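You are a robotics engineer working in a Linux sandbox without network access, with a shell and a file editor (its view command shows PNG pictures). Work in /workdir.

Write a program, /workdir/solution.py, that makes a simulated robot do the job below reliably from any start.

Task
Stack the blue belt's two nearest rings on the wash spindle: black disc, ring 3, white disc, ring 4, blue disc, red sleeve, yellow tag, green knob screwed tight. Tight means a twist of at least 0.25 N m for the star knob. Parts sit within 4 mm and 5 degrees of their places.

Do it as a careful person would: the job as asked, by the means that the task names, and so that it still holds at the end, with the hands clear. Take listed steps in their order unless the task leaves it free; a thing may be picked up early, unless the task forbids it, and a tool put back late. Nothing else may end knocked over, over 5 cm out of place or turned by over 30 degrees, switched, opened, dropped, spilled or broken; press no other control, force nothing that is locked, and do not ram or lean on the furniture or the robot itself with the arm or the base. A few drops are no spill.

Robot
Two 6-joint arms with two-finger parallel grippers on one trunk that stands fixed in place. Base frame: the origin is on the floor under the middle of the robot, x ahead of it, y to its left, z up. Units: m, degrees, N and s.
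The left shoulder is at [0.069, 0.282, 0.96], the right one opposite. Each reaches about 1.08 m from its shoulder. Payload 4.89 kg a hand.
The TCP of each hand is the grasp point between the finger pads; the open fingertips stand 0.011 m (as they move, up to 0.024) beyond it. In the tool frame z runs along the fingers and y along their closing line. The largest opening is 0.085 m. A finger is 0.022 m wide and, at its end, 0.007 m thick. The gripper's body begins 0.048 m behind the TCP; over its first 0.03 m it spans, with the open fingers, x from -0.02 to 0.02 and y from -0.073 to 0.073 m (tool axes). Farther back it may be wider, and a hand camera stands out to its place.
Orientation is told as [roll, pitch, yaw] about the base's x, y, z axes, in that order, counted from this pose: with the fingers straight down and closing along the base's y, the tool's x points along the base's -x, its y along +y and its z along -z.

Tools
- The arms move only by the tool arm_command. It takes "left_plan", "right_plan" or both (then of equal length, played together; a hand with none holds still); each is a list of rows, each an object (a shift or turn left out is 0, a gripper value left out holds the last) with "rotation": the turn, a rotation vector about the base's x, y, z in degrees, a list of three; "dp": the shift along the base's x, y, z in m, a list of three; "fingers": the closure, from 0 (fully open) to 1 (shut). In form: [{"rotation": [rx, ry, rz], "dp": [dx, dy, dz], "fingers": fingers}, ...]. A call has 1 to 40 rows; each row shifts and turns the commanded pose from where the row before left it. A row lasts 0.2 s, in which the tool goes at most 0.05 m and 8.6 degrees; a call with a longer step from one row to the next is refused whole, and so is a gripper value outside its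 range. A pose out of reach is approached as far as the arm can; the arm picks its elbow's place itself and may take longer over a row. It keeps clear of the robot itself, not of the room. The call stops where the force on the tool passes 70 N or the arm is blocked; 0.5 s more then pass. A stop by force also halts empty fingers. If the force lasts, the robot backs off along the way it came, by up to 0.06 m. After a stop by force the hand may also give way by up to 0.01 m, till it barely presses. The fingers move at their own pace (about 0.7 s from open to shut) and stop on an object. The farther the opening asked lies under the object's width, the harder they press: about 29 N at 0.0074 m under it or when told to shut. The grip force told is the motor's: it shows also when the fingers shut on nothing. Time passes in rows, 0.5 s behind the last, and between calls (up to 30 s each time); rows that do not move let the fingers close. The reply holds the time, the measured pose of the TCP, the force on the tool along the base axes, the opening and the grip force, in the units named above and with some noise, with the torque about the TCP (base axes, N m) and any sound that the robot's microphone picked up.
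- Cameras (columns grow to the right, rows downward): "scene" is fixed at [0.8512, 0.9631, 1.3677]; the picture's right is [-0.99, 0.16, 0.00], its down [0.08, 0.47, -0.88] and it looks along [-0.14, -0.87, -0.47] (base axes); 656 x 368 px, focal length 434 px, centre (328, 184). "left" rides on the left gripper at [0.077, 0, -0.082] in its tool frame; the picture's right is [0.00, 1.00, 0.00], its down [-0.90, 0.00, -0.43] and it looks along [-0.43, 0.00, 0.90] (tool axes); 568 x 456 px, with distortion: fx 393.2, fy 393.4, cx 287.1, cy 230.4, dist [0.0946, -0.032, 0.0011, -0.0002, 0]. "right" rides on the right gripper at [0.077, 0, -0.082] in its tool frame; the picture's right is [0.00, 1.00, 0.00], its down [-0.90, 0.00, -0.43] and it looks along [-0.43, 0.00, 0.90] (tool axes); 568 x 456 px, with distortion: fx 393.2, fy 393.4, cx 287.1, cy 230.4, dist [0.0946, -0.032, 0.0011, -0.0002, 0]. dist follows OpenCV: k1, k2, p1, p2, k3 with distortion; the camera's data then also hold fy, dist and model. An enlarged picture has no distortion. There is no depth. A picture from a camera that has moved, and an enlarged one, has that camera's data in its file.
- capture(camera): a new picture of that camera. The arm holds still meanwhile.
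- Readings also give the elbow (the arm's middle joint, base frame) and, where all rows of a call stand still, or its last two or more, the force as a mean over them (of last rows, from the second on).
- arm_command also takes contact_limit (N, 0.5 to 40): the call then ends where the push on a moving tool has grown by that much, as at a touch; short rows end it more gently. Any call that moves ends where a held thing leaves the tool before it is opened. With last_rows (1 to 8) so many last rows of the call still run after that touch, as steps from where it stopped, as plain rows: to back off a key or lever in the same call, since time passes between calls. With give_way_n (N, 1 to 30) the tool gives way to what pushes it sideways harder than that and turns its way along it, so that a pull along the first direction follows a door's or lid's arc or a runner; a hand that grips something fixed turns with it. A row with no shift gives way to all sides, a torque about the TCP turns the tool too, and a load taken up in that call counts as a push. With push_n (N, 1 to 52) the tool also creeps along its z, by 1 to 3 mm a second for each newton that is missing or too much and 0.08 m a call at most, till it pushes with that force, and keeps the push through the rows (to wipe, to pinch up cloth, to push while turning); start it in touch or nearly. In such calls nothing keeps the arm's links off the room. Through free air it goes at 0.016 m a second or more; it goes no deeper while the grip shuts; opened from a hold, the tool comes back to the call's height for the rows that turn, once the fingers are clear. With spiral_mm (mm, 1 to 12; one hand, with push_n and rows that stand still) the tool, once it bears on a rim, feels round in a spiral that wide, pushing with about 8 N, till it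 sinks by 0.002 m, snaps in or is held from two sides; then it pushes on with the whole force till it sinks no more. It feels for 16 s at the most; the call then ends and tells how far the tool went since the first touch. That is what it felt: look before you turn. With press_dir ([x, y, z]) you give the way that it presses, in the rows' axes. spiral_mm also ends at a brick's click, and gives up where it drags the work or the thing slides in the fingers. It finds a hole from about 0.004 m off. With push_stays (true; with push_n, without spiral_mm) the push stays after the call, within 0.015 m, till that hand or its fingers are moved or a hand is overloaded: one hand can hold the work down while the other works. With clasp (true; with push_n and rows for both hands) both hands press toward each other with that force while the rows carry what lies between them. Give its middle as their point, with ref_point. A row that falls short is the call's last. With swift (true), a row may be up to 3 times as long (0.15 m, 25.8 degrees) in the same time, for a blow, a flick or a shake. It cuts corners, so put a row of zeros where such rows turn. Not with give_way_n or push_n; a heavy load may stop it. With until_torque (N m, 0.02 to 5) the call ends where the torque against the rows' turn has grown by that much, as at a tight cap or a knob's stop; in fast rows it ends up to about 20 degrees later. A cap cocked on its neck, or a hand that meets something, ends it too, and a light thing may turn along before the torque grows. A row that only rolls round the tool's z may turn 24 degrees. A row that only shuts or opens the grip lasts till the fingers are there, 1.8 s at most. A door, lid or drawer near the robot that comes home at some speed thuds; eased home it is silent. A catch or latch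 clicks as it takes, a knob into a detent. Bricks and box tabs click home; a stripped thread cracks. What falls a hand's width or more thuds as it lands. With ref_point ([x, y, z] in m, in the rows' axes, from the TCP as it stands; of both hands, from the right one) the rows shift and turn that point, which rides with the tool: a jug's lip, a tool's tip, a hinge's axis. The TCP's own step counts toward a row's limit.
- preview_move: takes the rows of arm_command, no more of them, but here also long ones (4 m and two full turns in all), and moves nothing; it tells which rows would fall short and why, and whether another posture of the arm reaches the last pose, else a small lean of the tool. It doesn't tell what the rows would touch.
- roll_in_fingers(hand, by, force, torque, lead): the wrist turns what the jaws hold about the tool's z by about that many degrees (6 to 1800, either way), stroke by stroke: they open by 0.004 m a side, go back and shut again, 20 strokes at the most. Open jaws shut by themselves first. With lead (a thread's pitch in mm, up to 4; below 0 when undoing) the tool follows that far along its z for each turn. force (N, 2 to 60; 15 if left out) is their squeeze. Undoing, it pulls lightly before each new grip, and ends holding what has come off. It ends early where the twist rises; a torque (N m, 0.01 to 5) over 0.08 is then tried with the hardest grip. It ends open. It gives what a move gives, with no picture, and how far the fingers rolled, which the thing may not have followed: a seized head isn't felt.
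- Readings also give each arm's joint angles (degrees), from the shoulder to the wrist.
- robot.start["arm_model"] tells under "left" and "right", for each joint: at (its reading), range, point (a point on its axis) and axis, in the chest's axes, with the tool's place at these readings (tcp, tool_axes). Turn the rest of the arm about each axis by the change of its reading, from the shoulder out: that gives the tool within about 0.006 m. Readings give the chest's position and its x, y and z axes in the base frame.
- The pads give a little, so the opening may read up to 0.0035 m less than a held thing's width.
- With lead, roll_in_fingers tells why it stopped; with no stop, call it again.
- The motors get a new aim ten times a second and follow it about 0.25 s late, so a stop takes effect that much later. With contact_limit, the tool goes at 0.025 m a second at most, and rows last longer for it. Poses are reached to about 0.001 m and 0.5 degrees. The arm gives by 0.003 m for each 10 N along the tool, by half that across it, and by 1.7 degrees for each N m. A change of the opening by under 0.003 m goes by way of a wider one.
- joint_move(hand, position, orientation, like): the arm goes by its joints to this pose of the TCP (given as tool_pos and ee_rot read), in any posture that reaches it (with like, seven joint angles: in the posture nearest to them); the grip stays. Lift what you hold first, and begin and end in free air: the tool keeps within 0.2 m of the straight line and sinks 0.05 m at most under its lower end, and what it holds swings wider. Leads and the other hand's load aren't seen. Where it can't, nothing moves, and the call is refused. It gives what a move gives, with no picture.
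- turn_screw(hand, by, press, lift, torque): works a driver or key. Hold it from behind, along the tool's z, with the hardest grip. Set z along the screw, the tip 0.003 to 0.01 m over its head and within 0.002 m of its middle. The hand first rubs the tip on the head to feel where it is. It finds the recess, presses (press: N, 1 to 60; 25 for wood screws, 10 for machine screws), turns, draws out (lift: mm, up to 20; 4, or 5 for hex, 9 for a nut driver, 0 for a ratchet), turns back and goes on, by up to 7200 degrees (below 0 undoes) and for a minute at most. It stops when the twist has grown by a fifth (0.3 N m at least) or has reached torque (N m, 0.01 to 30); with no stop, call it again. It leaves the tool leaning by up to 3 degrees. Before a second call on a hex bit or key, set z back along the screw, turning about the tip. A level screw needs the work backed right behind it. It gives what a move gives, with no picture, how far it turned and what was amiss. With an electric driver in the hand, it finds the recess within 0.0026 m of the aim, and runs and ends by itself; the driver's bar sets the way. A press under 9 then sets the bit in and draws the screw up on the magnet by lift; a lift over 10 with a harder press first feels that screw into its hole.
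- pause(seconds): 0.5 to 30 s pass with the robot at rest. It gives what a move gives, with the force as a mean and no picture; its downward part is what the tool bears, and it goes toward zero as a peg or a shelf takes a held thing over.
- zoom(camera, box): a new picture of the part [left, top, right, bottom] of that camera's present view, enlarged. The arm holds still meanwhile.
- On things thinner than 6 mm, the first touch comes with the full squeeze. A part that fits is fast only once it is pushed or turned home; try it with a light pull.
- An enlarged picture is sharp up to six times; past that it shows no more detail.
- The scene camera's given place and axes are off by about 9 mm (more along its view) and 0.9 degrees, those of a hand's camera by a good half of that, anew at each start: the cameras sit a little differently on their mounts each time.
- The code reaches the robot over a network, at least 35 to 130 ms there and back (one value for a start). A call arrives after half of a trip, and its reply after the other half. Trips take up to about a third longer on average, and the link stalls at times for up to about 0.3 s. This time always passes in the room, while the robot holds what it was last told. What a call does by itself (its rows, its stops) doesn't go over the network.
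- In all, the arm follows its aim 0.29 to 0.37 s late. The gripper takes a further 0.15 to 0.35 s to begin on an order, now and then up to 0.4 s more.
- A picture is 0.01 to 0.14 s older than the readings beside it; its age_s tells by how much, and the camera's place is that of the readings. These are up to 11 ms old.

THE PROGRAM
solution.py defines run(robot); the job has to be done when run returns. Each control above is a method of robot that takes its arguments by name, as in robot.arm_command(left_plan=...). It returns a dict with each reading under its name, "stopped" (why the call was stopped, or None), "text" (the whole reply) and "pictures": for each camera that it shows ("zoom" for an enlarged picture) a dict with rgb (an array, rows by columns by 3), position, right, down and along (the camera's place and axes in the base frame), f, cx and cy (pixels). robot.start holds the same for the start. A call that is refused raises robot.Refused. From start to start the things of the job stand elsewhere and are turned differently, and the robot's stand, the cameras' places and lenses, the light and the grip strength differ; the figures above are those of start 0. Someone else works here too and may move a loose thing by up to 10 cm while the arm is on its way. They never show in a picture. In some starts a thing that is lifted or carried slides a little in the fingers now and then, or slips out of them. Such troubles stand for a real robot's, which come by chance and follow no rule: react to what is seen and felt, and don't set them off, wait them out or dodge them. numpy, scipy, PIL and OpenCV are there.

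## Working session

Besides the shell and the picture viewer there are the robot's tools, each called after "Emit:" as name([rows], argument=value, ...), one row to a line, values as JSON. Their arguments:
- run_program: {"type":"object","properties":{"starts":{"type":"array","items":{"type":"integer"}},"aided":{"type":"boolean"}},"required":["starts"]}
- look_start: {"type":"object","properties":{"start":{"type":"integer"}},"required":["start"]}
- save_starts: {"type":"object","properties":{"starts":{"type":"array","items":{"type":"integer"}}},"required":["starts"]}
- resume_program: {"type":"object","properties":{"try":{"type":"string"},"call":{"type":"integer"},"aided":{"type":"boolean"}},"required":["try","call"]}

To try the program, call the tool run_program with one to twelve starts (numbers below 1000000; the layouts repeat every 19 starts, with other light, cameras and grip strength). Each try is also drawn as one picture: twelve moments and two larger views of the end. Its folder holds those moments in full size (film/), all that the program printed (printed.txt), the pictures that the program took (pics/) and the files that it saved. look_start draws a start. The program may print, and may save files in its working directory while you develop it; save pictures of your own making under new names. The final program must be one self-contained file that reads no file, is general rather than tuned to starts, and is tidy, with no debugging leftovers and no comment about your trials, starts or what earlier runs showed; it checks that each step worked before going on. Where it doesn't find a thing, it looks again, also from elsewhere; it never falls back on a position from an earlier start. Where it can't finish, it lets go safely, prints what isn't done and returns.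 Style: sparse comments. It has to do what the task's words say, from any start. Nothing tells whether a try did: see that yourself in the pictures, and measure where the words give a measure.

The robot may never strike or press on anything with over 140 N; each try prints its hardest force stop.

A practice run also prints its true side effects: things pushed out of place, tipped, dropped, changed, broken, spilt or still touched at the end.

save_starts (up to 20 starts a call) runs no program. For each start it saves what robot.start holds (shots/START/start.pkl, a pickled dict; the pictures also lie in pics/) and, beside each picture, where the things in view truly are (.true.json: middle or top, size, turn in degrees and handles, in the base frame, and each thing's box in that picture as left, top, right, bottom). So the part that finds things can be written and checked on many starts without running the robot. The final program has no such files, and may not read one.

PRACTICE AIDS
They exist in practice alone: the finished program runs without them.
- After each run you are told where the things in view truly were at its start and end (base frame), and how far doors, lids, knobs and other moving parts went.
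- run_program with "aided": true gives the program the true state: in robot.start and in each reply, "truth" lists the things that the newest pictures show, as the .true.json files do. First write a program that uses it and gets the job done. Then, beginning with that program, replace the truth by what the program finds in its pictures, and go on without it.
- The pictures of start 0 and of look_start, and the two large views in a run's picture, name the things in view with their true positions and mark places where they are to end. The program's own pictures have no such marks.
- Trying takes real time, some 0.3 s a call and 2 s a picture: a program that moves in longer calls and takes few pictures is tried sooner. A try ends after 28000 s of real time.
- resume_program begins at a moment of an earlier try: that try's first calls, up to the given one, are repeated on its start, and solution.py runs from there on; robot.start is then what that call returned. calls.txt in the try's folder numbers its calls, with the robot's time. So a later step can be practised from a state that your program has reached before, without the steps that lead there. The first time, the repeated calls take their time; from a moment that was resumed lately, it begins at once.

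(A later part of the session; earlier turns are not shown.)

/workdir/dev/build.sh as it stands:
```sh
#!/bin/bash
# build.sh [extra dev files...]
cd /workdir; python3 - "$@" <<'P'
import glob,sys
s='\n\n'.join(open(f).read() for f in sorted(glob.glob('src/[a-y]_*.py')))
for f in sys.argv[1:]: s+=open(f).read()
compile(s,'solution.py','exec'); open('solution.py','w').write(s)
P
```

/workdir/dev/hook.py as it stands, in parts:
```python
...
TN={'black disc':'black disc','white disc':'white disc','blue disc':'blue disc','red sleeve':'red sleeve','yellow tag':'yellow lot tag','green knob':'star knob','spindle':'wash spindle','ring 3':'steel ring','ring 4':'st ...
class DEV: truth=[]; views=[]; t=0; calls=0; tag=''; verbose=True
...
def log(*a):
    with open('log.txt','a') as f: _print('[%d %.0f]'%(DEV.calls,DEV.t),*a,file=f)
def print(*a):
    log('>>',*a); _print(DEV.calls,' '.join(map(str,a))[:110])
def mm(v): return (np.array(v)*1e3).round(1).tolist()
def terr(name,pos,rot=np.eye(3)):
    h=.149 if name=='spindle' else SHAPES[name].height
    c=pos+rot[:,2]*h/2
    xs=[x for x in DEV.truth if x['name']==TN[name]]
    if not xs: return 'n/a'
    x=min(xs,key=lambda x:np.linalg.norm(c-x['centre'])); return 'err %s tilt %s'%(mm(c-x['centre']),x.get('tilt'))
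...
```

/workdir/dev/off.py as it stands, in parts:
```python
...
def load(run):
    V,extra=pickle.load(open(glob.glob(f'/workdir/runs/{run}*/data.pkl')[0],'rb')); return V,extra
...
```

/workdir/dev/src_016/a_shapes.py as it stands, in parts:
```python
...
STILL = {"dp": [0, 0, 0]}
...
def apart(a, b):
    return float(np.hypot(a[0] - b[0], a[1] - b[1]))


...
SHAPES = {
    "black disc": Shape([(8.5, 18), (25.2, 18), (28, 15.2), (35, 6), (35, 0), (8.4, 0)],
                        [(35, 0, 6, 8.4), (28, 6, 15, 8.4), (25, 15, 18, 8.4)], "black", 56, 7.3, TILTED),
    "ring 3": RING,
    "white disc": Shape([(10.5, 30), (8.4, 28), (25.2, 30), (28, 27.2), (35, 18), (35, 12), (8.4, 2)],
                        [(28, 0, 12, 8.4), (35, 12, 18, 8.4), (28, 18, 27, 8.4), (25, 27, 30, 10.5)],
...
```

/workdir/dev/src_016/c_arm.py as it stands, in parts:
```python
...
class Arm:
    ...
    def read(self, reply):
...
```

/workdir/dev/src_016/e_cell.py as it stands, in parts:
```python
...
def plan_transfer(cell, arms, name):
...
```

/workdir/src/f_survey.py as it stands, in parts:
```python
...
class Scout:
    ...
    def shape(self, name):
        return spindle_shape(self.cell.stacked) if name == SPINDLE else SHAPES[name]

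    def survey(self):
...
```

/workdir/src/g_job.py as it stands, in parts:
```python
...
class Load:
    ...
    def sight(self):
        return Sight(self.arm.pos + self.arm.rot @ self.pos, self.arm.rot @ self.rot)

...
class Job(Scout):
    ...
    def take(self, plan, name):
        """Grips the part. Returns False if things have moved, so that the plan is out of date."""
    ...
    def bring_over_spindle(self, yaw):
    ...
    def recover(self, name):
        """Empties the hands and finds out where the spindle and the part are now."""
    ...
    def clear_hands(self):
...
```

Emit:
run_program(starts=[19,22,9,20,21,23,24,25,26,27,28,30], aided=true)

```text
start 19: the program ran to its end; ended at 757 s after 287 calls; force stops 0; side effects: none; picture: runs/017_start19/film.png
truly, at the start (base frame, m): wash spindle middle [0.756, -0.11, 0.874], turned 116.0 degrees; black disc middle [0.605, 0.231, 0.809], turned -125.0 degrees; white disc middle [0.688, 0.065, 0.815], turned -25.0 degrees; blue disc middle [0.738, 0.184, 0.816], turned 145.0 degrees; red sleeve middle [0.689, 0.284, 0.81], turned 128.0 degrees; yellow lot tag middle [0.673, 0.451, 0.805], turned -177.0 degrees; steel ring middle [0.938, -0.208, 0.893], turned -17.0 degrees; steel ring middle [1.045, -0.211, 0.893], turned -65.0 degrees; star knob middle [0.788, 0.357, 0.811], turned 154.0 degrees
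truly, at the end (base frame, m): wash spindle middle [0.756, -0.109, 0.874], turned 116.0 degrees; white disc middle [0.756, -0.11, 0.855], turned -32.0 degrees; blue disc middle [0.756, -0.109, 0.888], turned 122.0 degrees; red sleeve middle [0.756, -0.109, 0.914], turned 98.0 degrees; yellow lot tag middle [0.756, -0.109, 0.929], turned 134.0 degrees; steel ring middle [0.756, -0.11, 0.839], turned -7.0 degrees; steel ring middle [0.756, -0.109, 0.871], turned -61.0 degrees; star knob middle [0.756, -0.109, 0.945], turned 85.0 degrees
truly, parts that move: bench scale tare button slides from 0 (shut) to 2 (open) mm: -0 at the start, -0 to -0 on the way, -0 at the end; gauge block drawer slides from 0 (shut) to 360 (open) mm: 0 at the start, 0 to 0 on the way, 0 at the end; demagnetiser pulse button slides from 0 (shut) to 4 (open) mm: -0 at the start, -0 to -0 on the way, -0 at the end; height gauge zero button slides from 0 (shut) to 4 (open) mm: -0 at the start, -0 to -0 on the way, -0 at the end; demagnetiser switch turns from 0 (shut) to 60 (open) degrees: 0 at the start, 0 to 0 on the way, 0 at the end
119 Trying again: the white disc is not where it was.
287 All parts are stacked and the knob is tight.

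start 22: the program ran to its end; ended at 742 s after 291 calls; force stops 0; side effects: none; picture: runs/017_start22/film.png
truly, at the start (base frame, m): wash spindle middle [0.829, -0.049, 0.874], turned 131.0 degrees; black disc middle [0.555, 0.174, 0.809], turned -145.0 degrees; white disc middle [0.615, 0.05, 0.815], turned 161.0 degrees; blue disc middle [0.743, 0.213, 0.816], turned -75.0 degrees; red sleeve middle [0.752, 0.387, 0.81], turned 59.0 degrees; yellow lot tag middle [0.75, 0.121, 0.805], turned 148.0 degrees; steel ring middle [0.9, -0.206, 0.893], turned -17.0 degrees; steel ring middle [0.995, -0.21, 0.893], turned -65.0 degrees; star knob middle [0.643, 0.3, 0.811], turned -81.0 degrees; steel ring middle [0.859, 0.343, 0.818], turned -90.0 degrees; bench scale tare button middle [0.824, 0.465, 0.819], slid to -0.0 (shut 0.0, open 0.002); parts tray middle [0.905, 0.25, 0.809], turned -90.0 degrees; steel ring middle [0.952, 0.343, 0.818], turned -39.0 degrees; gauge block drawer middle [0.703, 0.43, 0.687], slid to 0.0 (shut 0.0, open 0.36); steel ring middle [0.952, 0.25, 0.818], turned -22.0 degrees; bench scale middle [0.91, 0.52, 0.809], turned -90.0 degrees
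truly, at the end (base frame, m): wash spindle middle [0.829, -0.049, 0.874], turned 131.0 degrees; blue disc middle [0.829, -0.049, 0.888], turned -94.0 degrees; red sleeve middle [0.829, -0.049, 0.914], turned 23.0 degrees; yellow lot tag middle [0.829, -0.049, 0.929], turned 139.0 degrees; steel ring middle [0.829, -0.049, 0.839], turned -6.0 degrees; steel ring middle [0.83, -0.049, 0.871], turned -50.0 degrees; star knob middle [0.829, -0.049, 0.945], turned -152.0 degrees
truly, parts that move: bench scale tare button slides from 0 (shut) to 2 (open) mm: -0 at the start, -0 to -0 on the way, -0 at the end; gauge block drawer slides from 0 (shut) to 360 (open) mm: 0 at the start, 0 to 0 on the way, 0 at the end; height gauge zero button slides from 0 (shut) to 4 (open) mm: -0 at the start, -0 to -0 on the way, -0 at the end; gauge platen slides from 0 (shut) to 55 (open) mm: -0 at the start, -0 to -0 on the way, -0 at the end
291 All parts are stacked and the knob is tight.

start 9: the program ran to its end; ended at 795 s after 283 calls; force stops 0; side effects: none; picture: runs/017_start9/film.png
truly, at the start (base frame, m): wash spindle middle [0.574, -0.105, 0.874], turned 20.0 degrees; black disc middle [0.451, 0.155, 0.809], turned -97.0 degrees; white disc middle [0.544, 0.03, 0.815], turned -17.0 degrees; blue disc middle [0.588, 0.325, 0.816], turned -96.0 degrees; red sleeve middle [0.542, 0.423, 0.81], turned 49.0 degrees; yellow lot tag middle [0.609, 0.184, 0.805], turned 8.0 degrees; steel ring middle [0.768, -0.216, 0.893], turned -22.0 degrees; steel ring middle [0.915, -0.187, 0.893], turned 150.0 degrees; star knob middle [0.466, 0.325, 0.811], turned 28.0 degrees; steel ring middle [0.709, 0.343, 0.818], turned -90.0 degrees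; bench scale tare button middle [0.674, 0.465, 0.819], slid to -0.0 (shut 0.0, open 0.002); steel ring middle [0.802, 0.343, 0.818], turned -39.0 degrees; parts tray middle [0.755, 0.25, 0.809], turned -90.0 degrees; steel ring middle [0.802, 0.25, 0.818], turned -22.0 degrees; bench scale middle [0.76, 0.52, 0.809], turned -90.0 degrees; demagnetiser pulse button middle [0.918, 0.318, 0.856], slid to -0.0 (shut 0.0, open 0.004)
truly, at the end (base frame, m): wash spindle middle [0.575, -0.105, 0.874], turned 20.0 degrees; black disc middle [0.575, -0.105, 0.829], turned -107.0 degrees; white disc middle [0.575, -0.105, 0.855], turned -27.0 degrees; blue disc middle [0.575, -0.105, 0.888], turned -140.0 degrees; red sleeve middle [0.574, -0.105, 0.914], turned -10.0 degrees; yellow lot tag middle [0.575, -0.105, 0.929], turned -32.0 degrees; steel ring middle [0.575, -0.104, 0.839], turned -12.0 degrees; steel ring middle [0.574, -0.105, 0.871], turned 159.0 degrees; star knob middle [0.575, -0.105, 0.945], turned -44.0 degrees
truly, parts that move: bench scale tare button slides from 0 (shut) to 2 (open) mm: -0 at the start, -0 to -0 on the way, -0 at the end; demagnetiser pulse button slides from 0 (shut) to 4 (open) mm: -0 at the start, -0 to -0 on the way, -0 at the end; gauge block drawer slides from 0 (shut) to 360 (open) mm: 0 at the start, 0 to 0 on the way, 0 at the end; height gauge zero button slides from 0 (shut) to 4 (open) mm: -0 at the start, -0 to -0 on the way, -0 at the end; gauge platen slides from 0 (shut) to 55 (open) mm: -0 at the start, -0 to -0 on the way, -0 at the end
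283 All parts are stacked and the knob is tight.

start 20: the program ran to its end; ended at 797 s after 284 calls; force stops 0; side effects: none; picture: runs/017_start20/film.png
truly, at the start (base frame, m): wash spindle middle [0.666, -0.019, 0.874], turned 170.0 degrees; black disc middle [0.491, 0.167, 0.809], turned -22.0 degrees; white disc middle [0.635, 0.144, 0.815], turned -82.0 degrees; blue disc middle [0.628, 0.322, 0.816], turned -95.0 degrees; red sleeve middle [0.602, 0.487, 0.81], turned 148.0 degrees; yellow lot tag middle [0.518, 0.418, 0.805], turned 68.0 degrees; steel ring middle [0.797, -0.151, 0.893], turned -19.0 degrees; steel ring middle [0.904, -0.163, 0.893], turned -69.0 degrees; star knob middle [0.539, 0.261, 0.811], turned -78.0 degrees; steel ring middle [0.759, 0.393, 0.818], turned -90.0 degrees; bench scale tare button middle [0.724, 0.515, 0.819], slid to -0.0 (shut 0.0, open 0.002); parts tray middle [0.805, 0.3, 0.809], turned -90.0 degrees
truly, at the end (base frame, m): wash spindle middle [0.666, -0.019, 0.874], turned 170.0 degrees; white disc middle [0.667, -0.019, 0.855], turned -91.0 degrees; blue disc middle [0.666, -0.019, 0.888], turned -121.0 degrees; red sleeve middle [0.666, -0.02, 0.914], turned 97.0 degrees; yellow lot tag middle [0.666, -0.02, 0.929], turned 33.0 degrees; steel ring middle [0.666, -0.019, 0.839], turned -4.0 degrees; steel ring middle [0.667, -0.019, 0.871], turned -54.0 degrees; star knob middle [0.666, -0.019, 0.945], turned -141.0 degrees
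truly, parts that move: bench scale tare button slides from 0 (shut) to 2 (open) mm: -0 at the start, -0 to -0 on the way, -0 at the end; gauge block drawer slides from 0 (shut) to 360 (open) mm: 0 at the start, 0 to 0 on the way, 0 at the end; height gauge zero button slides from 0 (shut) to 4 (open) mm: -0 at the start, -0 to -0 on the way, -0 at the end; gauge platen slides from 0 (shut) to 55 (open) mm: -0 at the start, -0 to -0 on the way, -0 at the end
284 All parts are stacked and the knob is tight.

start 21: the program ran to its end; ended at 784 s after 291 calls; force stops 0; side effects: none; picture: runs/017_start21/film.png
truly, at the start (base frame, m): wash spindle middle [0.717, -0.145, 0.874], turned 43.0 degrees; black disc middle [0.69, 0.084, 0.809], turned -142.0 degrees; white disc middle [0.805, -0.007, 0.815], turned -15.0 degrees; blue disc middle [0.734, 0.216, 0.816], turned -123.0 degrees; red sleeve middle [0.597, 0.332, 0.81], turned -170.0 degrees; yellow lot tag middle [0.606, 0.223, 0.805], turned -92.0 degrees; steel ring middle [0.901, -0.257, 0.893], turned -18.0 degrees; steel ring middle [0.995, -0.261, 0.893], turned -65.0 degrees; star knob middle [0.693, 0.349, 0.811], turned 105.0 degrees
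truly, at the end (base frame, m): wash spindle middle [0.681, -0.095, 0.874], turned 36.0 degrees; white disc middle [0.681, -0.095, 0.855], turned -6.0 degrees; blue disc middle [0.681, -0.096, 0.888], turned -148.0 degrees; red sleeve middle [0.681, -0.095, 0.914], turned 146.0 degrees; yellow lot tag middle [0.681, -0.095, 0.929], turned -122.0 degrees; steel ring middle [0.68, -0.095, 0.839], turned 22.0 degrees; steel ring middle [0.681, -0.095, 0.871], turned -55.0 degrees; star knob middle [0.681, -0.095, 0.945], turned 41.0 degrees
truly, parts that move: bench scale tare button slides from 0 (shut) to 2 (open) mm: -0 at the start, -0 to -0 on the way, -0 at the end; gauge block drawer slides from 0 (shut) to 360 (open) mm: 0 at the start, 0 to 0 on the way, 0 at the end; demagnetiser pulse button slides from 0 (shut) to 4 (open) mm: -0 at the start, -0 to -0 on the way, -0 at the end; gauge platen slides from 0 (shut) to 55 (open) mm: -0 at the start, -0 to -0 on the way, -0 at the end; demagnetiser switch turns from 0 (shut) to 60 (open) degrees: 0 at the start, 0 to 0 on the way, 0 at the end; ramp roller turns from 0 (shut) to 360 (open) degrees: 0 at the start, 0 to 0 on the way, 0 at the end; ramp roller turns from 0 (shut) to 360 (open) degrees: 0 at the start, 0 to 0 on the way, 0 at the end; ramp roller turns from 0 (shut) to 360 (open) degrees: 0 at the start, 0 to 0 on the way, 0 at the end
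291 All parts are stacked and the knob is tight.

start 23: the program ran to its end; ended at 818 s after 293 calls; force stops 0; side effects: none; picture: runs/017_start23/film.png
truly, at the start (base frame, m): wash spindle middle [0.584, -0.071, 0.874], turned 62.0 degrees; black disc middle [0.506, 0.135, 0.809], turned -36.0 degrees; white disc middle [0.578, 0.255, 0.815], turned 8.0 degrees; blue disc middle [0.621, 0.416, 0.816], turned -179.0 degrees; red sleeve middle [0.52, 0.35, 0.81], turned -179.0 degrees; yellow lot tag middle [0.63, 0.125, 0.805], turned 170.0 degrees; steel ring middle [0.799, -0.208, 0.893], turned -16.0 degrees; steel ring middle [0.983, -0.173, 0.893], turned -60.0 degrees; star knob middle [0.482, 0.265, 0.811], turned 78.0 degrees; bench scale tare button middle [0.724, 0.465, 0.819], slid to -0.0 (shut 0.0, open 0.002); steel ring middle [0.759, 0.343, 0.818], turned -90.0 degrees; bench scale middle [0.81, 0.52, 0.809], turned -90.0 degrees; steel ring middle [0.852, 0.343, 0.818], turned -39.0 degrees; parts tray middle [0.805, 0.25, 0.809], turned -90.0 degrees; steel ring middle [0.852, 0.25, 0.818], turned -22.0 degrees; reject bin middle [0.83, 0.715, 0.862], turned -90.0 degrees
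truly, at the end (base frame, m): wash spindle middle [0.583, -0.071, 0.874], turned 62.0 degrees; white disc middle [0.583, -0.072, 0.855], turned -28.0 degrees; blue disc middle [0.584, -0.071, 0.888], turned 134.0 degrees; red sleeve middle [0.583, -0.071, 0.914], turned 124.0 degrees; yellow lot tag middle [0.584, -0.071, 0.929], turned 152.0 degrees; steel ring middle [0.584, -0.072, 0.839], turned 4.0 degrees; steel ring middle [0.584, -0.072, 0.871], turned -49.0 degrees; star knob middle [0.583, -0.071, 0.945], turned 15.0 degrees
truly, parts that move: bench scale tare button slides from 0 (shut) to 2 (open) mm: -0 at the start, -0 to -0 on the way, -0 at the end; gauge block drawer slides from 0 (shut) to 360 (open) mm: 0 at the start, 0 to 0 on the way, 0 at the end; demagnetiser pulse button slides from 0 (shut) to 4 (open) mm: -0 at the start, -0 to -0 on the way, -0 at the end; demagnetiser switch turns from 0 (shut) to 60 (open) degrees: 0 at the start, 0 to 0 on the way, 0 at the end
123 Trying again: the white disc left the fingers.
293 All parts are stacked and the knob is tight.

start 24: the program ran to its end; ended at 783 s after 294 calls; force stops 0; side effects: none; picture: runs/017_start24/film.png
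truly, at the start (base frame, m): wash spindle middle [0.654, -0.13, 0.874], turned 141.0 degrees; black disc middle [0.572, 0.27, 0.809], turned 152.0 degrees; white disc middle [0.586, 0.067, 0.815], turned 83.0 degrees; blue disc middle [0.69, 0.181, 0.816], turned -71.0 degrees; red sleeve middle [0.55, 0.368, 0.81], turned 86.0 degrees; yellow lot tag middle [0.542, 0.174, 0.805], turned -109.0 degrees; steel ring middle [0.829, -0.273, 0.893], turned 12.0 degrees; steel ring middle [0.945, -0.26, 0.893], turned -65.0 degrees; star knob middle [0.693, 0.372, 0.811], turned -46.0 degrees; bench scale tare button middle [0.774, 0.415, 0.819], slid to -0.0 (shut 0.0, open 0.002); steel ring middle [0.809, 0.293, 0.818], turned -90.0 degrees; bench scale middle [0.86, 0.47, 0.809], turned -90.0 degrees; steel ring middle [0.902, 0.293, 0.818], turned -39.0 degrees; gauge block drawer middle [0.653, 0.38, 0.687], slid to 0.0 (shut 0.0, open 0.36); parts tray middle [0.855, 0.2, 0.809], turned -90.0 degrees; steel ring middle [0.902, 0.2, 0.818], turned -22.0 degrees
truly, at the end (base frame, m): wash spindle middle [0.654, -0.13, 0.874], turned 141.0 degrees; black disc middle [0.655, -0.131, 0.829], turned 113.0 degrees; white disc middle [0.655, -0.131, 0.855], turned 64.0 degrees; blue disc middle [0.654, -0.13, 0.888], turned -96.0 degrees; red sleeve middle [0.655, -0.131, 0.914], turned 46.0 degrees; yellow lot tag middle [0.654, -0.13, 0.929], turned -133.0 degrees; steel ring middle [0.655, -0.13, 0.839], turned 38.0 degrees; steel ring middle [0.655, -0.13, 0.871], turned -55.0 degrees; star knob middle [0.654, -0.13, 0.945], turned -121.0 degrees
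truly, parts that move: bench scale tare button slides from 0 (shut) to 2 (open) mm: -0 at the start, -0 to -0 on the way, -0 at the end; gauge block drawer slides from 0 (shut) to 360 (open) mm: 0 at the start, 0 to 0 on the way, 0 at the end; demagnetiser pulse button slides from 0 (shut) to 4 (open) mm: -0 at the start, -0 to -0 on the way, -0 at the end
91 Trying again: the ring 3 is not where it was.
294 All parts are stacked and the knob is tight.

start 25: the program ran to its end; ended at 798 s after 293 calls; force stops 0; side effects: none; picture: runs/017_start25/film.png
truly, at the start (base frame, m): wash spindle middle [0.688, -0.264, 0.874], turned 2.0 degrees; black disc middle [0.612, 0.33, 0.809], turned 71.0 degrees; white disc middle [0.65, -0.001, 0.815], turned -110.0 degrees; blue disc middle [0.725, 0.272, 0.816], turned 14.0 degrees; red sleeve middle [0.606, 0.206, 0.81], turned 119.0 degrees; yellow lot tag middle [0.744, 0.013, 0.805], turned 139.0 degrees; steel ring middle [0.907, -0.31, 0.893], turned -20.0 degrees; steel ring middle [0.995, -0.311, 0.893], turned -65.0 degrees; star knob middle [0.638, 0.137, 0.811], turned -62.0 degrees; steel ring middle [0.859, 0.243, 0.818], turned -90.0 degrees; bench scale tare button middle [0.824, 0.365, 0.819], slid to -0.0 (shut 0.0, open 0.002); gauge block drawer middle [0.703, 0.33, 0.687], slid to 0.0 (shut 0.0, open 0.36)
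truly, at the end (base frame, m): wash spindle middle [0.688, -0.264, 0.874], turned 2.0 degrees; black disc middle [0.688, -0.264, 0.829], turned 21.0 degrees; white disc middle [0.688, -0.264, 0.855], turned -136.0 degrees; blue disc middle [0.688, -0.264, 0.888], turned -26.0 degrees; red sleeve middle [0.689, -0.264, 0.914], turned 86.0 degrees; yellow lot tag middle [0.688, -0.265, 0.929], turned 99.0 degrees; steel ring middle [0.689, -0.264, 0.839], turned 25.0 degrees; steel ring middle [0.688, -0.264, 0.871], turned -60.0 degrees; star knob middle [0.688, -0.264, 0.945], turned -125.0 degrees
truly, parts that move: bench scale tare button slides from 0 (shut) to 2 (open) mm: -0 at the start, -0 to -0 on the way, -0 at the end; gauge block drawer slides from 0 (shut) to 360 (open) mm: 0 at the start, 0 to 0 on the way, 0 at the end; demagnetiser pulse button slides from 0 (shut) to 4 (open) mm: -0 at the start, -0 to -0 on the way, -0 at the end; demagnetiser switch turns from 0 (shut) to 60 (open) degrees: 0 at the start, 0 to 0 on the way, 0 at the end
293 All parts are stacked and the knob is tight.

start 26: the program ran to its end; ended at 808 s after 296 calls; force stops 0; side effects: none; picture: runs/017_start26/film.png
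truly, at the start (base frame, m): wash spindle middle [0.614, -0.048, 0.874], turned -45.0 degrees; black disc middle [0.586, 0.156, 0.809], turned 57.0 degrees; white disc middle [0.77, 0.047, 0.815], turned -84.0 degrees; blue disc middle [0.655, 0.27, 0.816], turned -114.0 degrees; red sleeve middle [0.496, 0.164, 0.81], turned -20.0 degrees; yellow lot tag middle [0.56, 0.328, 0.805], turned 83.0 degrees; steel ring middle [0.851, -0.203, 0.893], turned -20.0 degrees; steel ring middle [0.977, -0.205, 0.893], turned -68.0 degrees; star knob middle [0.581, 0.401, 0.811], turned 12.0 degrees
truly, at the end (base frame, m): wash spindle middle [0.614, -0.048, 0.874], turned -45.0 degrees; black disc middle [0.614, -0.048, 0.829], turned 45.0 degrees; white disc middle [0.614, -0.048, 0.855], turned -85.0 degrees; blue disc middle [0.614, -0.048, 0.888], turned -136.0 degrees; red sleeve middle [0.614, -0.048, 0.914], turned -38.0 degrees; yellow lot tag middle [0.614, -0.048, 0.929], turned 43.0 degrees; steel ring middle [0.614, -0.048, 0.839], turned -5.0 degrees; steel ring middle [0.613, -0.048, 0.871], turned -53.0 degrees; star knob middle [0.614, -0.048, 0.945], turned -53.0 degrees
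truly, parts that move: bench scale tare button slides from 0 (shut) to 2 (open) mm: -0 at the start, -0 to -0 on the way, -0 at the end; gauge block drawer slides from 0 (shut) to 360 (open) mm: 0 at the start, 0 to 0 on the way, 0 at the end; demagnetiser pulse button slides from 0 (shut) to 4 (open) mm: -0 at the start, -0 to -0 on the way, -0 at the end; demagnetiser switch turns from 0 (shut) to 60 (open) degrees: 0 at the start, 0 to 0 on the way, 0 at the end
167 Trying again: stopped in row 15 (left hand): the held thing left the tool; the commanded pose is now the measu
296 All parts are stacked and the knob is tight.

start 27: the program ran to its end; ended at 761 s after 284 calls; force stops 0; side effects: none; picture: runs/017_start27/film.png
truly, at the start (base frame, m): wash spindle middle [0.678, -0.097, 0.874], turned 76.0 degrees; black disc middle [0.51, -0.017, 0.809], turned -85.0 degrees; white disc middle [0.585, 0.103, 0.815], turned -80.0 degrees; blue disc middle [0.557, 0.225, 0.816], turned -74.0 degrees; red sleeve middle [0.602, 0.381, 0.81], turned 13.0 degrees; yellow lot tag middle [0.467, 0.301, 0.805], turned -177.0 degrees; steel ring middle [0.807, -0.26, 0.893], turned -20.0 degrees; steel ring middle [0.913, -0.262, 0.893], turned -65.0 degrees; star knob middle [0.643, 0.279, 0.811], turned 116.0 degrees; bench scale tare button middle [0.724, 0.415, 0.819], slid to -0.0 (shut 0.0, open 0.002); steel ring middle [0.759, 0.293, 0.818], turned -90.0 degrees; gauge block drawer middle [0.603, 0.38, 0.687], slid to 0.0 (shut 0.0, open 0.36); bench scale middle [0.81, 0.47, 0.809], turned -90.0 degrees; parts tray middle [0.805, 0.2, 0.809], turned -90.0 degrees; steel ring middle [0.852, 0.293, 0.818], turned -39.0 degrees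; steel ring middle [0.852, 0.2, 0.818], turned -22.0 degrees
truly, at the end (base frame, m): wash spindle middle [0.678, -0.097, 0.874], turned 76.0 degrees; black disc middle [0.678, -0.097, 0.829], turned -80.0 degrees; white disc middle [0.678, -0.097, 0.855], turned -95.0 degrees; blue disc middle [0.678, -0.097, 0.888], turned -99.0 degrees; red sleeve middle [0.677, -0.097, 0.914], turned -23.0 degrees; yellow lot tag middle [0.678, -0.097, 0.929], turned 162.0 degrees; steel ring middle [0.678, -0.097, 0.839], turned -5.0 degrees; steel ring middle [0.679, -0.097, 0.871], turned -49.0 degrees; star knob middle [0.678, -0.097, 0.945], turned 55.0 degrees
truly, parts that move: bench scale tare button slides from 0 (shut) to 2 (open) mm: -0 at the start, -0 to -0 on the way, -0 at the end; gauge block drawer slides from 0 (shut) to 360 (open) mm: 0 at the start, 0 to 0 on the way, 0 at the end; gauge platen slides from 0 (shut) to 55 (open) mm: -0 at the start, -0 to -0 on the way, -0 at the end; ramp roller turns from 0 (shut) to 360 (open) degrees: 0 at the start, 0 to 0 on the way, 0 at the end; ramp roller turns from 0 (shut) to 360 (open) degrees: 0 at the start, 0 to 0 on the way, 0 at the end; ramp roller turns from 0 (shut) to 360 (open) degrees: 0 at the start, 0 to 0 on the way, 0 at the end; ramp roller turns from 0 (shut) to 360 (open) degrees: 0 at the start, 0 to 0 on the way, 0 at the end; ramp roller turns from 0 (shut) to 360 (open) degrees: 0 at the start, 0 to 0 on the way, 0 at the end
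284 All parts are stacked and the knob is tight.

start 28: the program ran to its end; ended at 798 s after 292 calls; force stops 0; side effects: none; picture: runs/017_start28/film.png
truly, at the start (base frame, m): wash spindle middle [0.574, -0.105, 0.874], turned 20.0 degrees; black disc middle [0.451, 0.155, 0.809], turned -97.0 degrees; white disc middle [0.544, 0.03, 0.815], turned -17.0 degrees; blue disc middle [0.588, 0.325, 0.816], turned -96.0 degrees; red sleeve middle [0.542, 0.423, 0.81], turned 49.0 degrees; yellow lot tag middle [0.609, 0.184, 0.805], turned 8.0 degrees; steel ring middle [0.768, -0.216, 0.893], turned -22.0 degrees; steel ring middle [0.915, -0.187, 0.893], turned 150.0 degrees; star knob middle [0.466, 0.325, 0.811], turned 28.0 degrees; steel ring middle [0.709, 0.343, 0.818], turned -90.0 degrees; bench scale tare button middle [0.674, 0.465, 0.819], slid to -0.0 (shut 0.0, open 0.002); parts tray middle [0.755, 0.25, 0.809], turned -90.0 degrees; steel ring middle [0.802, 0.343, 0.818], turned -39.0 degrees; steel ring middle [0.802, 0.25, 0.818], turned -22.0 degrees; demagnetiser pulse button middle [0.918, 0.318, 0.856], slid to -0.0 (shut 0.0, open 0.004); bench scale middle [0.76, 0.52, 0.809], turned -90.0 degrees
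truly, at the end (base frame, m): wash spindle middle [0.574, -0.105, 0.874], turned 20.0 degrees; white disc middle [0.575, -0.105, 0.855], turned -27.0 degrees; blue disc middle [0.575, -0.105, 0.888], turned -141.0 degrees; red sleeve middle [0.574, -0.105, 0.914], turned -10.0 degrees; yellow lot tag middle [0.575, -0.105, 0.929], turned -38.0 degrees; steel ring middle [0.575, -0.105, 0.839], turned -13.0 degrees; steel ring middle [0.575, -0.105, 0.871], turned 160.0 degrees; star knob middle [0.574, -0.105, 0.945], turned -44.0 degrees
truly, parts that move: bench scale tare button slides from 0 (shut) to 2 (open) mm: -0 at the start, -0 to -0 on the way, -0 at the end; demagnetiser pulse button slides from 0 (shut) to 4 (open) mm: -0 at the start, -0 to -0 on the way, -0 at the end; gauge block drawer slides from 0 (shut) to 360 (open) mm: 0 at the start, 0 to 0 on the way, 0 at the end; ramp roller turns from 0 (shut) to 360 (open) degrees: 0 at the start, 0 to 0 on the way, 0 at the end; gauge platen slides from 0 (shut) to 55 (open) mm: -0 at the start, -0 to -0 on the way, -0 at the end
60 Trying again: the black disc is not where it was.
292 All parts are stacked and the knob is tight.

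start 30: the program ran to its end; ended at 772 s after 299 calls; force stops 0; side effects: none; picture: runs/017_start30/film.png
truly, at the start (base frame, m): wash spindle middle [0.578, -0.097, 0.874], turned -93.0 degrees; black disc middle [0.507, 0.095, 0.809], turned 145.0 degrees; white disc middle [0.625, 0.077, 0.815], turned 130.0 degrees; blue disc middle [0.481, 0.362, 0.816], turned 180.0 degrees; red sleeve middle [0.618, 0.308, 0.81], turned -163.0 degrees; yellow lot tag middle [0.631, 0.429, 0.805], turned -141.0 degrees; steel ring middle [0.796, -0.21, 0.893], turned -23.0 degrees; steel ring middle [0.917, -0.216, 0.893], turned -65.0 degrees; star knob middle [0.502, 0.269, 0.811], turned -54.0 degrees; steel ring middle [0.759, 0.343, 0.818], turned -90.0 degrees; parts tray middle [0.805, 0.25, 0.809], turned -90.0 degrees
truly, at the end (base frame, m): wash spindle middle [0.578, -0.097, 0.874], turned -93.0 degrees; black disc middle [0.579, -0.096, 0.829], turned 124.0 degrees; white disc middle [0.578, -0.097, 0.855], turned 116.0 degrees; blue disc middle [0.579, -0.097, 0.888], turned 140.0 degrees; red sleeve middle [0.578, -0.096, 0.914], turned 152.0 degrees; yellow lot tag middle [0.578, -0.097, 0.929], turned 164.0 degrees; steel ring middle [0.578, -0.096, 0.839], turned 7.0 degrees; steel ring middle [0.579, -0.096, 0.871], turned -55.0 degrees; star knob middle [0.578, -0.097, 0.945], turned -118.0 degrees
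truly, parts that move: bench scale tare button slides from 0 (shut) to 2 (open) mm: -0 at the start, -0 to -0 on the way, -0 at the end; gauge block drawer slides from 0 (shut) to 360 (open) mm: 0 at the start, 0 to 0 on the way, 0 at the end; demagnetiser pulse button slides from 0 (shut) to 4 (open) mm: -0 at the start, -0 to -0 on the way, -0 at the end; gauge platen slides from 0 (shut) to 55 (open) mm: -0 at the start, -0 to -0 on the way, -0 at the end
87 Trying again: the ring 3 is not where it was.
299 All parts are stacked and the knob is tight.
```

```bash
cd /workdir; cat > dev/sum.sh <<'E'
#!/bin/bash
cd /workdir
grep -H "MOVED\|Trying\|Stopped\|could not\|SET DOWN" runs/$1*/log.txt | sed 's#runs/[0-9]*_start##; s#/log.txt##; s/; the commanded.*//' | cut -c1-150
for d in runs/$1*; do f=$d/log.txt; echo ${d#*start} "bench" $(grep -m1 "bench {" $f | grep -o "0\.[0-9]*\|1\.0" | sort | head -1) "seat" $(grep "on spindle" $f | sed 's/.*sup \([0-9.]*\).*/\1/' | sort | head -2) "sp" $(grep "  spindle" $f | awk '{print $4}' | sort | head -2) "load" $(grep "load sup" $f | awk '{print $5}' | sort | head -2) "spirals" $(grep -c spiral $f) "nudge" $(grep "lim 3" $f | sed 's/.*off //') "cal" $(grep " cal " $f | awk '{print $5"/"$7}' | sed -n '2p;4p;6p') "rolls" $(grep -c "  roll" $f); done
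E
chmod +x dev/sum.sh; dev/sum.sh 017; grep -h "load sup" runs/01[567]*/log.txt | python3 -c "
import sys,re
for l in sys.stdin:
    s=eval(re.search(r'shift (\[.*?\])',l).group(1)); t=float(re.search(r' tilt (-?[\d.]+) err',l).group(1))
    if max(map(abs,s))>2.5: print(l.strip()[:130])
"
```

```text
19:[119 269] >> Trying again: the white disc is not where it was.
19:[125 279]   MOVED {'white disc': ([-39.7, -79.8, -0.0], 'err [-0.3, -0.4, -0.7] tilt 0')}
21:[63 135]   MOVED {'spindle': ([-33.9, 50.8, -0.2], 'err [-0.9, -0.6, -0.6] tilt 0')}
22:[247 499] SET DOWN [0.692 0.06  0.799]
23:[123 265] >> Trying again: the white disc left the fingers.
24:[91 194] >> Trying again: the ring 3 is not where it was.
24:[99 209]   MOVED {'ring 3': ([26.1, 15.6, 0.0], 'err [0.1, -0.8, -0.5] tilt 0')}
26:[167 360] >> Trying again: stopped in row 15 (left hand): the held thing left the tool
26:[177 386]   MOVED {'blue disc': ([-13.6, -65.8, -0.0], 'err [-0.4, -0.0, -0.9] tilt 0')}
28:[60 129] >> Trying again: the black disc is not where it was.
28:[67 145]   MOVED {'black disc': ([7.7, -66.8, -0.0], 'err [0.3, 0.2, -0.7] tilt 0')}
30:[87 180] >> Trying again: the ring 3 is not where it was.
30:[95 194]   MOVED {'ring 3': ([30.1, -4.2, 0.0], 'err [0.3, -0.6, -0.6] tilt 0')}
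19 bench 0.75 seat 0.75 0.75 sp 0.61 0.65 load 0.47 0.73 spirals 3 nudge [-0.1, 1.0] F [0.4, -1.0, 0.0] lim 3 cal 35/0.11 19/0.12 rolls 3
20 bench 0.57 seat 0.70 0.75 sp 0.54 0.57 load 0.50 0.68 spirals 4 nudge [-1.0, -0.1] F [0.2, -0.4, 0.6] lim 3 cal 35/0.15 29/0.06 rolls 3
21 bench 0.54 seat 0.73 0.76 sp 0.55 0.57 load 0.55 0.73 spirals 2 nudge [0.5, 1.2] F [0.3, 0.0, -0.8] lim 3 cal 30/0.10 13/0.07 rolls 3
22 bench 0.63 seat 0.70 0.72 sp 0.59 0.59 load 0.59 0.75 spirals 1 nudge [-0.5, 0.4] F [-0.2, -0.4, -0.2] lim 3 cal 35/0.14 24/0.14 rolls 3
23 bench 0.74 seat 0.68 0.73 sp 0.57 0.61 load 0.50 0.59 spirals 3 nudge [0.5, 0.1] F [-1.2, 0.4, 0.0] lim 3 cal 36/0.13 28/0.12 rolls 3
24 bench 0.74 seat 0.73 0.76 sp 0.52 0.61 load 0.73 0.74 spirals 1 nudge [0.9, 1.1] F [-0.8, -0.8, 0.0] lim 3 cal 36/0.12 21/0.07 rolls 3
25 bench 0.73 seat 0.75 0.79 sp 0.52 0.56 load 0.57 0.74 spirals 3 nudge [-0.2, 1.1] F [-0.6, 0.3, -0.5] lim 3 cal 28/0.10 24/0.10 rolls 3
26 bench 0.61 seat 0.70 0.70 sp 0.55 0.60 load 0.73 0.73 spirals 1 nudge [-0.1, 0.3] F [-0.8, -0.7, 0.2] lim 3 cal 33/0.11 25/0.21 rolls 3
27 bench 0.75 seat 0.70 0.78 sp 0.56 0.57 load 0.67 0.75 spirals 2 nudge [-0.8, -0.6] F [0.4, 0.7, -0.9] lim 3 cal 33/0.14 20/0.12 rolls 3
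28 bench 0.73 seat 0.66 0.82 sp 0.58 0.62 load 0.78 0.78 spirals 3 nudge [-0.8, 0.7] F [-0.2, -0.3, -0.5] lim 3 cal 29/0.13 29/0.11 rolls 3
30 bench 0.71 seat 0.77 0.77 sp 0.56 0.59 load 0.67 0.75 spirals 4 nudge [0.8, -0.1] F [-0.3, -0.2, -1.5] lim 3 cal 33/0.10 24/0.09 rolls 3
9 bench 0.69 seat 0.72 0.76 sp 0.45 0.55 load 0.58 0.70 spirals 2 nudge [-0.3, -0.9] F [-0.7, 0.3, 0.2] lim 3 cal 31/0.09 30/0.18 rolls 3
[143 323]   load sup 0.96 shift [0.5, 0.6, -3.4] y 0.7 tilt 44.9 err [0.3, -0.6, -1.0] tilt 0
[147 314]   load sup 0.91 shift [0.1, 0.0, -4.9] y -0.2 tilt 44.4 err [-0.2, 1.0, -0.8] tilt 0
[164 347]   load sup 0.98 shift [0.3, 0.5, -4.2] y 0.5 tilt 44.6 err [0.8, 0.2, -0.5] tilt 1
[152 324]   load sup 0.92 shift [-0.0, -0.4, -5.3] y -0.4 tilt 45.0 err [0.7, 0.3, -0.6] tilt 0
[158 319]   load sup 0.77 shift [-1.1, -0.1, -17.8] y -0.1 tilt 39.8 err [0.1, -0.2, -1.3] tilt 0
[108 244]   load sup 0.91 shift [0.6, -0.2, -5.6] y 0.4 tilt 44.9 err [-0.1, -0.1, -1.0] tilt 0
[250 505]   load sup 0.84 shift [-0.0, -0.3, -7.2] y -0.3 tilt -0.2 err [-0.9, 0.4, 0.3] tilt 1
[68 146]   load sup 0.79 shift [-0.1, 0.0, -3.6] y 0.3 tilt 45.5 err [0.0, 0.6, -0.7] tilt 2
[169 380]   load sup 0.93 shift [0.3, -0.0, -6.7] y 0.0 tilt 45.0 err [0.3, 0.5, -1.0] tilt 1
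[189 404]   load sup 0.76 shift [-0.8, -0.5, -4.7] y -0.5 tilt 43.3 err [0.3, -0.7, -1.0] tilt 4
```

```bash
cd /workdir; python3 - <<'E'
exec(open('dev/off.py').read())
for run in('017_start21','015_start7'):
    V,ex=load(run); last=None
    for d in V[:40]:
        sp=[x for x in d['truth'] if x['name']=='wash spindle']
        if sp:
            c=sp[0]['centre']
            if last and apart(c,last[0])>.004: print(run,'moved between',last,'and',(c,d['call'],d['tag'],d['side'],d['pos'].round(3)))
            last=(c,d['call'],d['tag'],d['side'],d['pos'].round(3))
    print([(d['call'],d['side'][0],d['pos'].round(2).tolist()) for d in V if 40<d['call']<64])
E
grep -B6 -A8 "left the fingers" runs/017_start23/log.txt | cut -c1-160
```

```text
017_start21 moved between ([0.717, -0.145, 0.874], 38, 'cal x', 'left', array([0.568, 0.442, 0.997])) and ([0.681, -0.095, 0.874], 41, 'cal x', 'right', array([ 0.724, -0.206,  0.998]))
[(41, 'r', [0.72, -0.21, 1.0]), (43, 'r', [0.59, -0.15, 1.0]), (45, 'r', [0.61, 0.08, 1.03]), (47, 'r', [0.59, -0.01, 1.16]), (49, 'r', [0.74, -0.11, 1.01]), (51, 'r', [0.71, -0.17, 1.04]), (53, 'r', [0.54, -0.02, 1.0]), (55, 'r', [0.6, 0.11, 1.0]), (57, 'r', [0.83, -0.27, 1.16]), (59, 'r', [0.79, -0.26, 1.08]), (60, 'r', [0.79, -0.26, 1.08]), (63, 'r', [0.69, 0.09, 1.0])]
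015_start7 moved between ([0.614, -0.048, 0.874], 30, '', 'left', array([0.501, 0.422, 0.99 ])) and ([0.652, -0.087, 0.874], 33, '', 'right', array([ 0.612, -0.108,  0.998]))
[(41, 'r', [0.65, 0.02, 1.01]), (43, 'r', [0.59, -0.08, 1.03]), (45, 'r', [0.4, 0.04, 1.0]), (47, 'r', [0.43, 0.18, 1.0]), (49, 'r', [0.8, -0.21, 1.16]), (51, 'r', [0.74, -0.2, 1.08]), (52, 'r', [0.74, -0.2, 1.08]), (56, 'l', [0.58, 0.16, 1.0]), (59, 'l', [0.58, 0.16, 1.0]), (62, 'l', [0.58, 0.16, 1.0])]
[114 238]   on spindle ring 3 -1.2 sup 0.94 err [-0.6, 0.2, -0.9] tilt 0
[114 238]   refit 0.70 True err [-0.6, -0.8, -0.4] tilt 0
[114 238] TAKE white disc left 45 -90 -115 relay None
[122 263]   took True err [-0.7, 0.1, -0.9] tilt 0 0.0557 [0.5, 0.5, 0.8]
[123 265]   ! arm_command stopped in row 6 (left hand): the held thing left the tool; the commanded pose is now the measured one []
[123 265]   touch h 24.6 off [-6.5, 327.2] F [0.3, -0.3, 0.3] lim 15
[123 265] >> Trying again: the white disc left the fingers.
[133 289] TAKE white disc left 45 105 70 relay None
[141 311]   took True err [-0.1, 0.4, -0.9] tilt 0 0.0558 [-0.1, 1.0, 2.8]
[144 318]   load sup 0.92 shift [-0.6, -0.0, 1.2] y -0.0 tilt 45.1 err [-0.6, -0.2, 0.3] tilt 0
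[144 318]   spindle 0.67 [583.0, -72.4, 799.1] err [-1.0, -1.4, -0.4] tilt 0
[146 320]   load sup 0.93 shift [0.2, 0.6, -0.2] y 0.6 tilt 45.5 err [-0.5, -0.4, 0.5] tilt 0
[147 325]   touch h 126.1 off [0.0, 0.7] F [-0.1, 0.5, -1.1] lim 4
[148 338]   spiral h 46.5 off [-0.0, 0.8] None
[149 338]   load sup 0.50 shift [0.1, -0.4, 0.3] y 0.1 tilt 46.0 err [-0.7, 0.1, 0.9] tilt 1
```

```bash
cd /workdir; cp -r src dev/src_017; cat > dev/x3.py <<'E'

# ---- drop test
_play=Arm.play
DEV.drop=None
def play(s,rows,**k):
    j=DEV.job
    if DEV.drop is not None and j.load and not k and len(rows)>6:
        n=min(DEV.drop,len(rows)-3); DEV.drop=None
        rows=[dict(r) for r in rows[:n+2]]
        rows[max(n-3,0)]['fingers']=float(np.clip(1-(j.load.shape.width+.005)/.085,0,1))
        _play(s,rows); p=j.load.sight.pos
        log('DROP',j.load.name,'row',n,'h %.0f'%((p[2]-.8)*1e3),'moved',mm((p-j.load.origin)[:2]))
        _play(s,[STILL]*3+[{'fingers':1}])
        return 'dropped on purpose'
    return _play(s,rows,**k)
Arm.play=play
def _run(robot):
    job=Job(robot); job.survey(); rng=np.random.default_rng(int(abs(job.arms[0].mount[0])*1e7))
    for rnd in range(3):
      for name in list(SHAPES):
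        if name not in job.cell.parts or DEV.t>1300: continue
        was=job.cell.parts[name].pos
        try:
            plan=plan_transfer(job.cell,job.arms,name)
            try:
                if not job.take(plan,name): continue
                DEV.drop=int(rng.integers(5,17)); job.bring_over_spindle(plan.set_yaw)
            except Retry as e: log('retry',e)
            DEV.drop=None
            try: job.recover(name); ok='found'
            except Retry as e: ok='retry %s'%e
            log('RESULT',name,ok,terr(name,job.cell.parts[name].pos),'z',mm(job.cell.parts[name].pos[2]))
        except GiveUp as e:
            xs=[(round(apart(x['centre'],was),2),x['centre'],x.get('tilt')) for d in DEV.views if d['tag']=='recover '+name and d['call']>DEV.calls-62 for x in d['truth'] if x['name']==TN[name]]
            log('RESULT',name,'LOST',e,sorted(set(map(str,xs)))[:2]); del job.cell.parts[name]
    job.clear_hands()
E
dev/build.sh dev/hook.py dev/x2.py dev/x3.py
```

```text
(no output)
```

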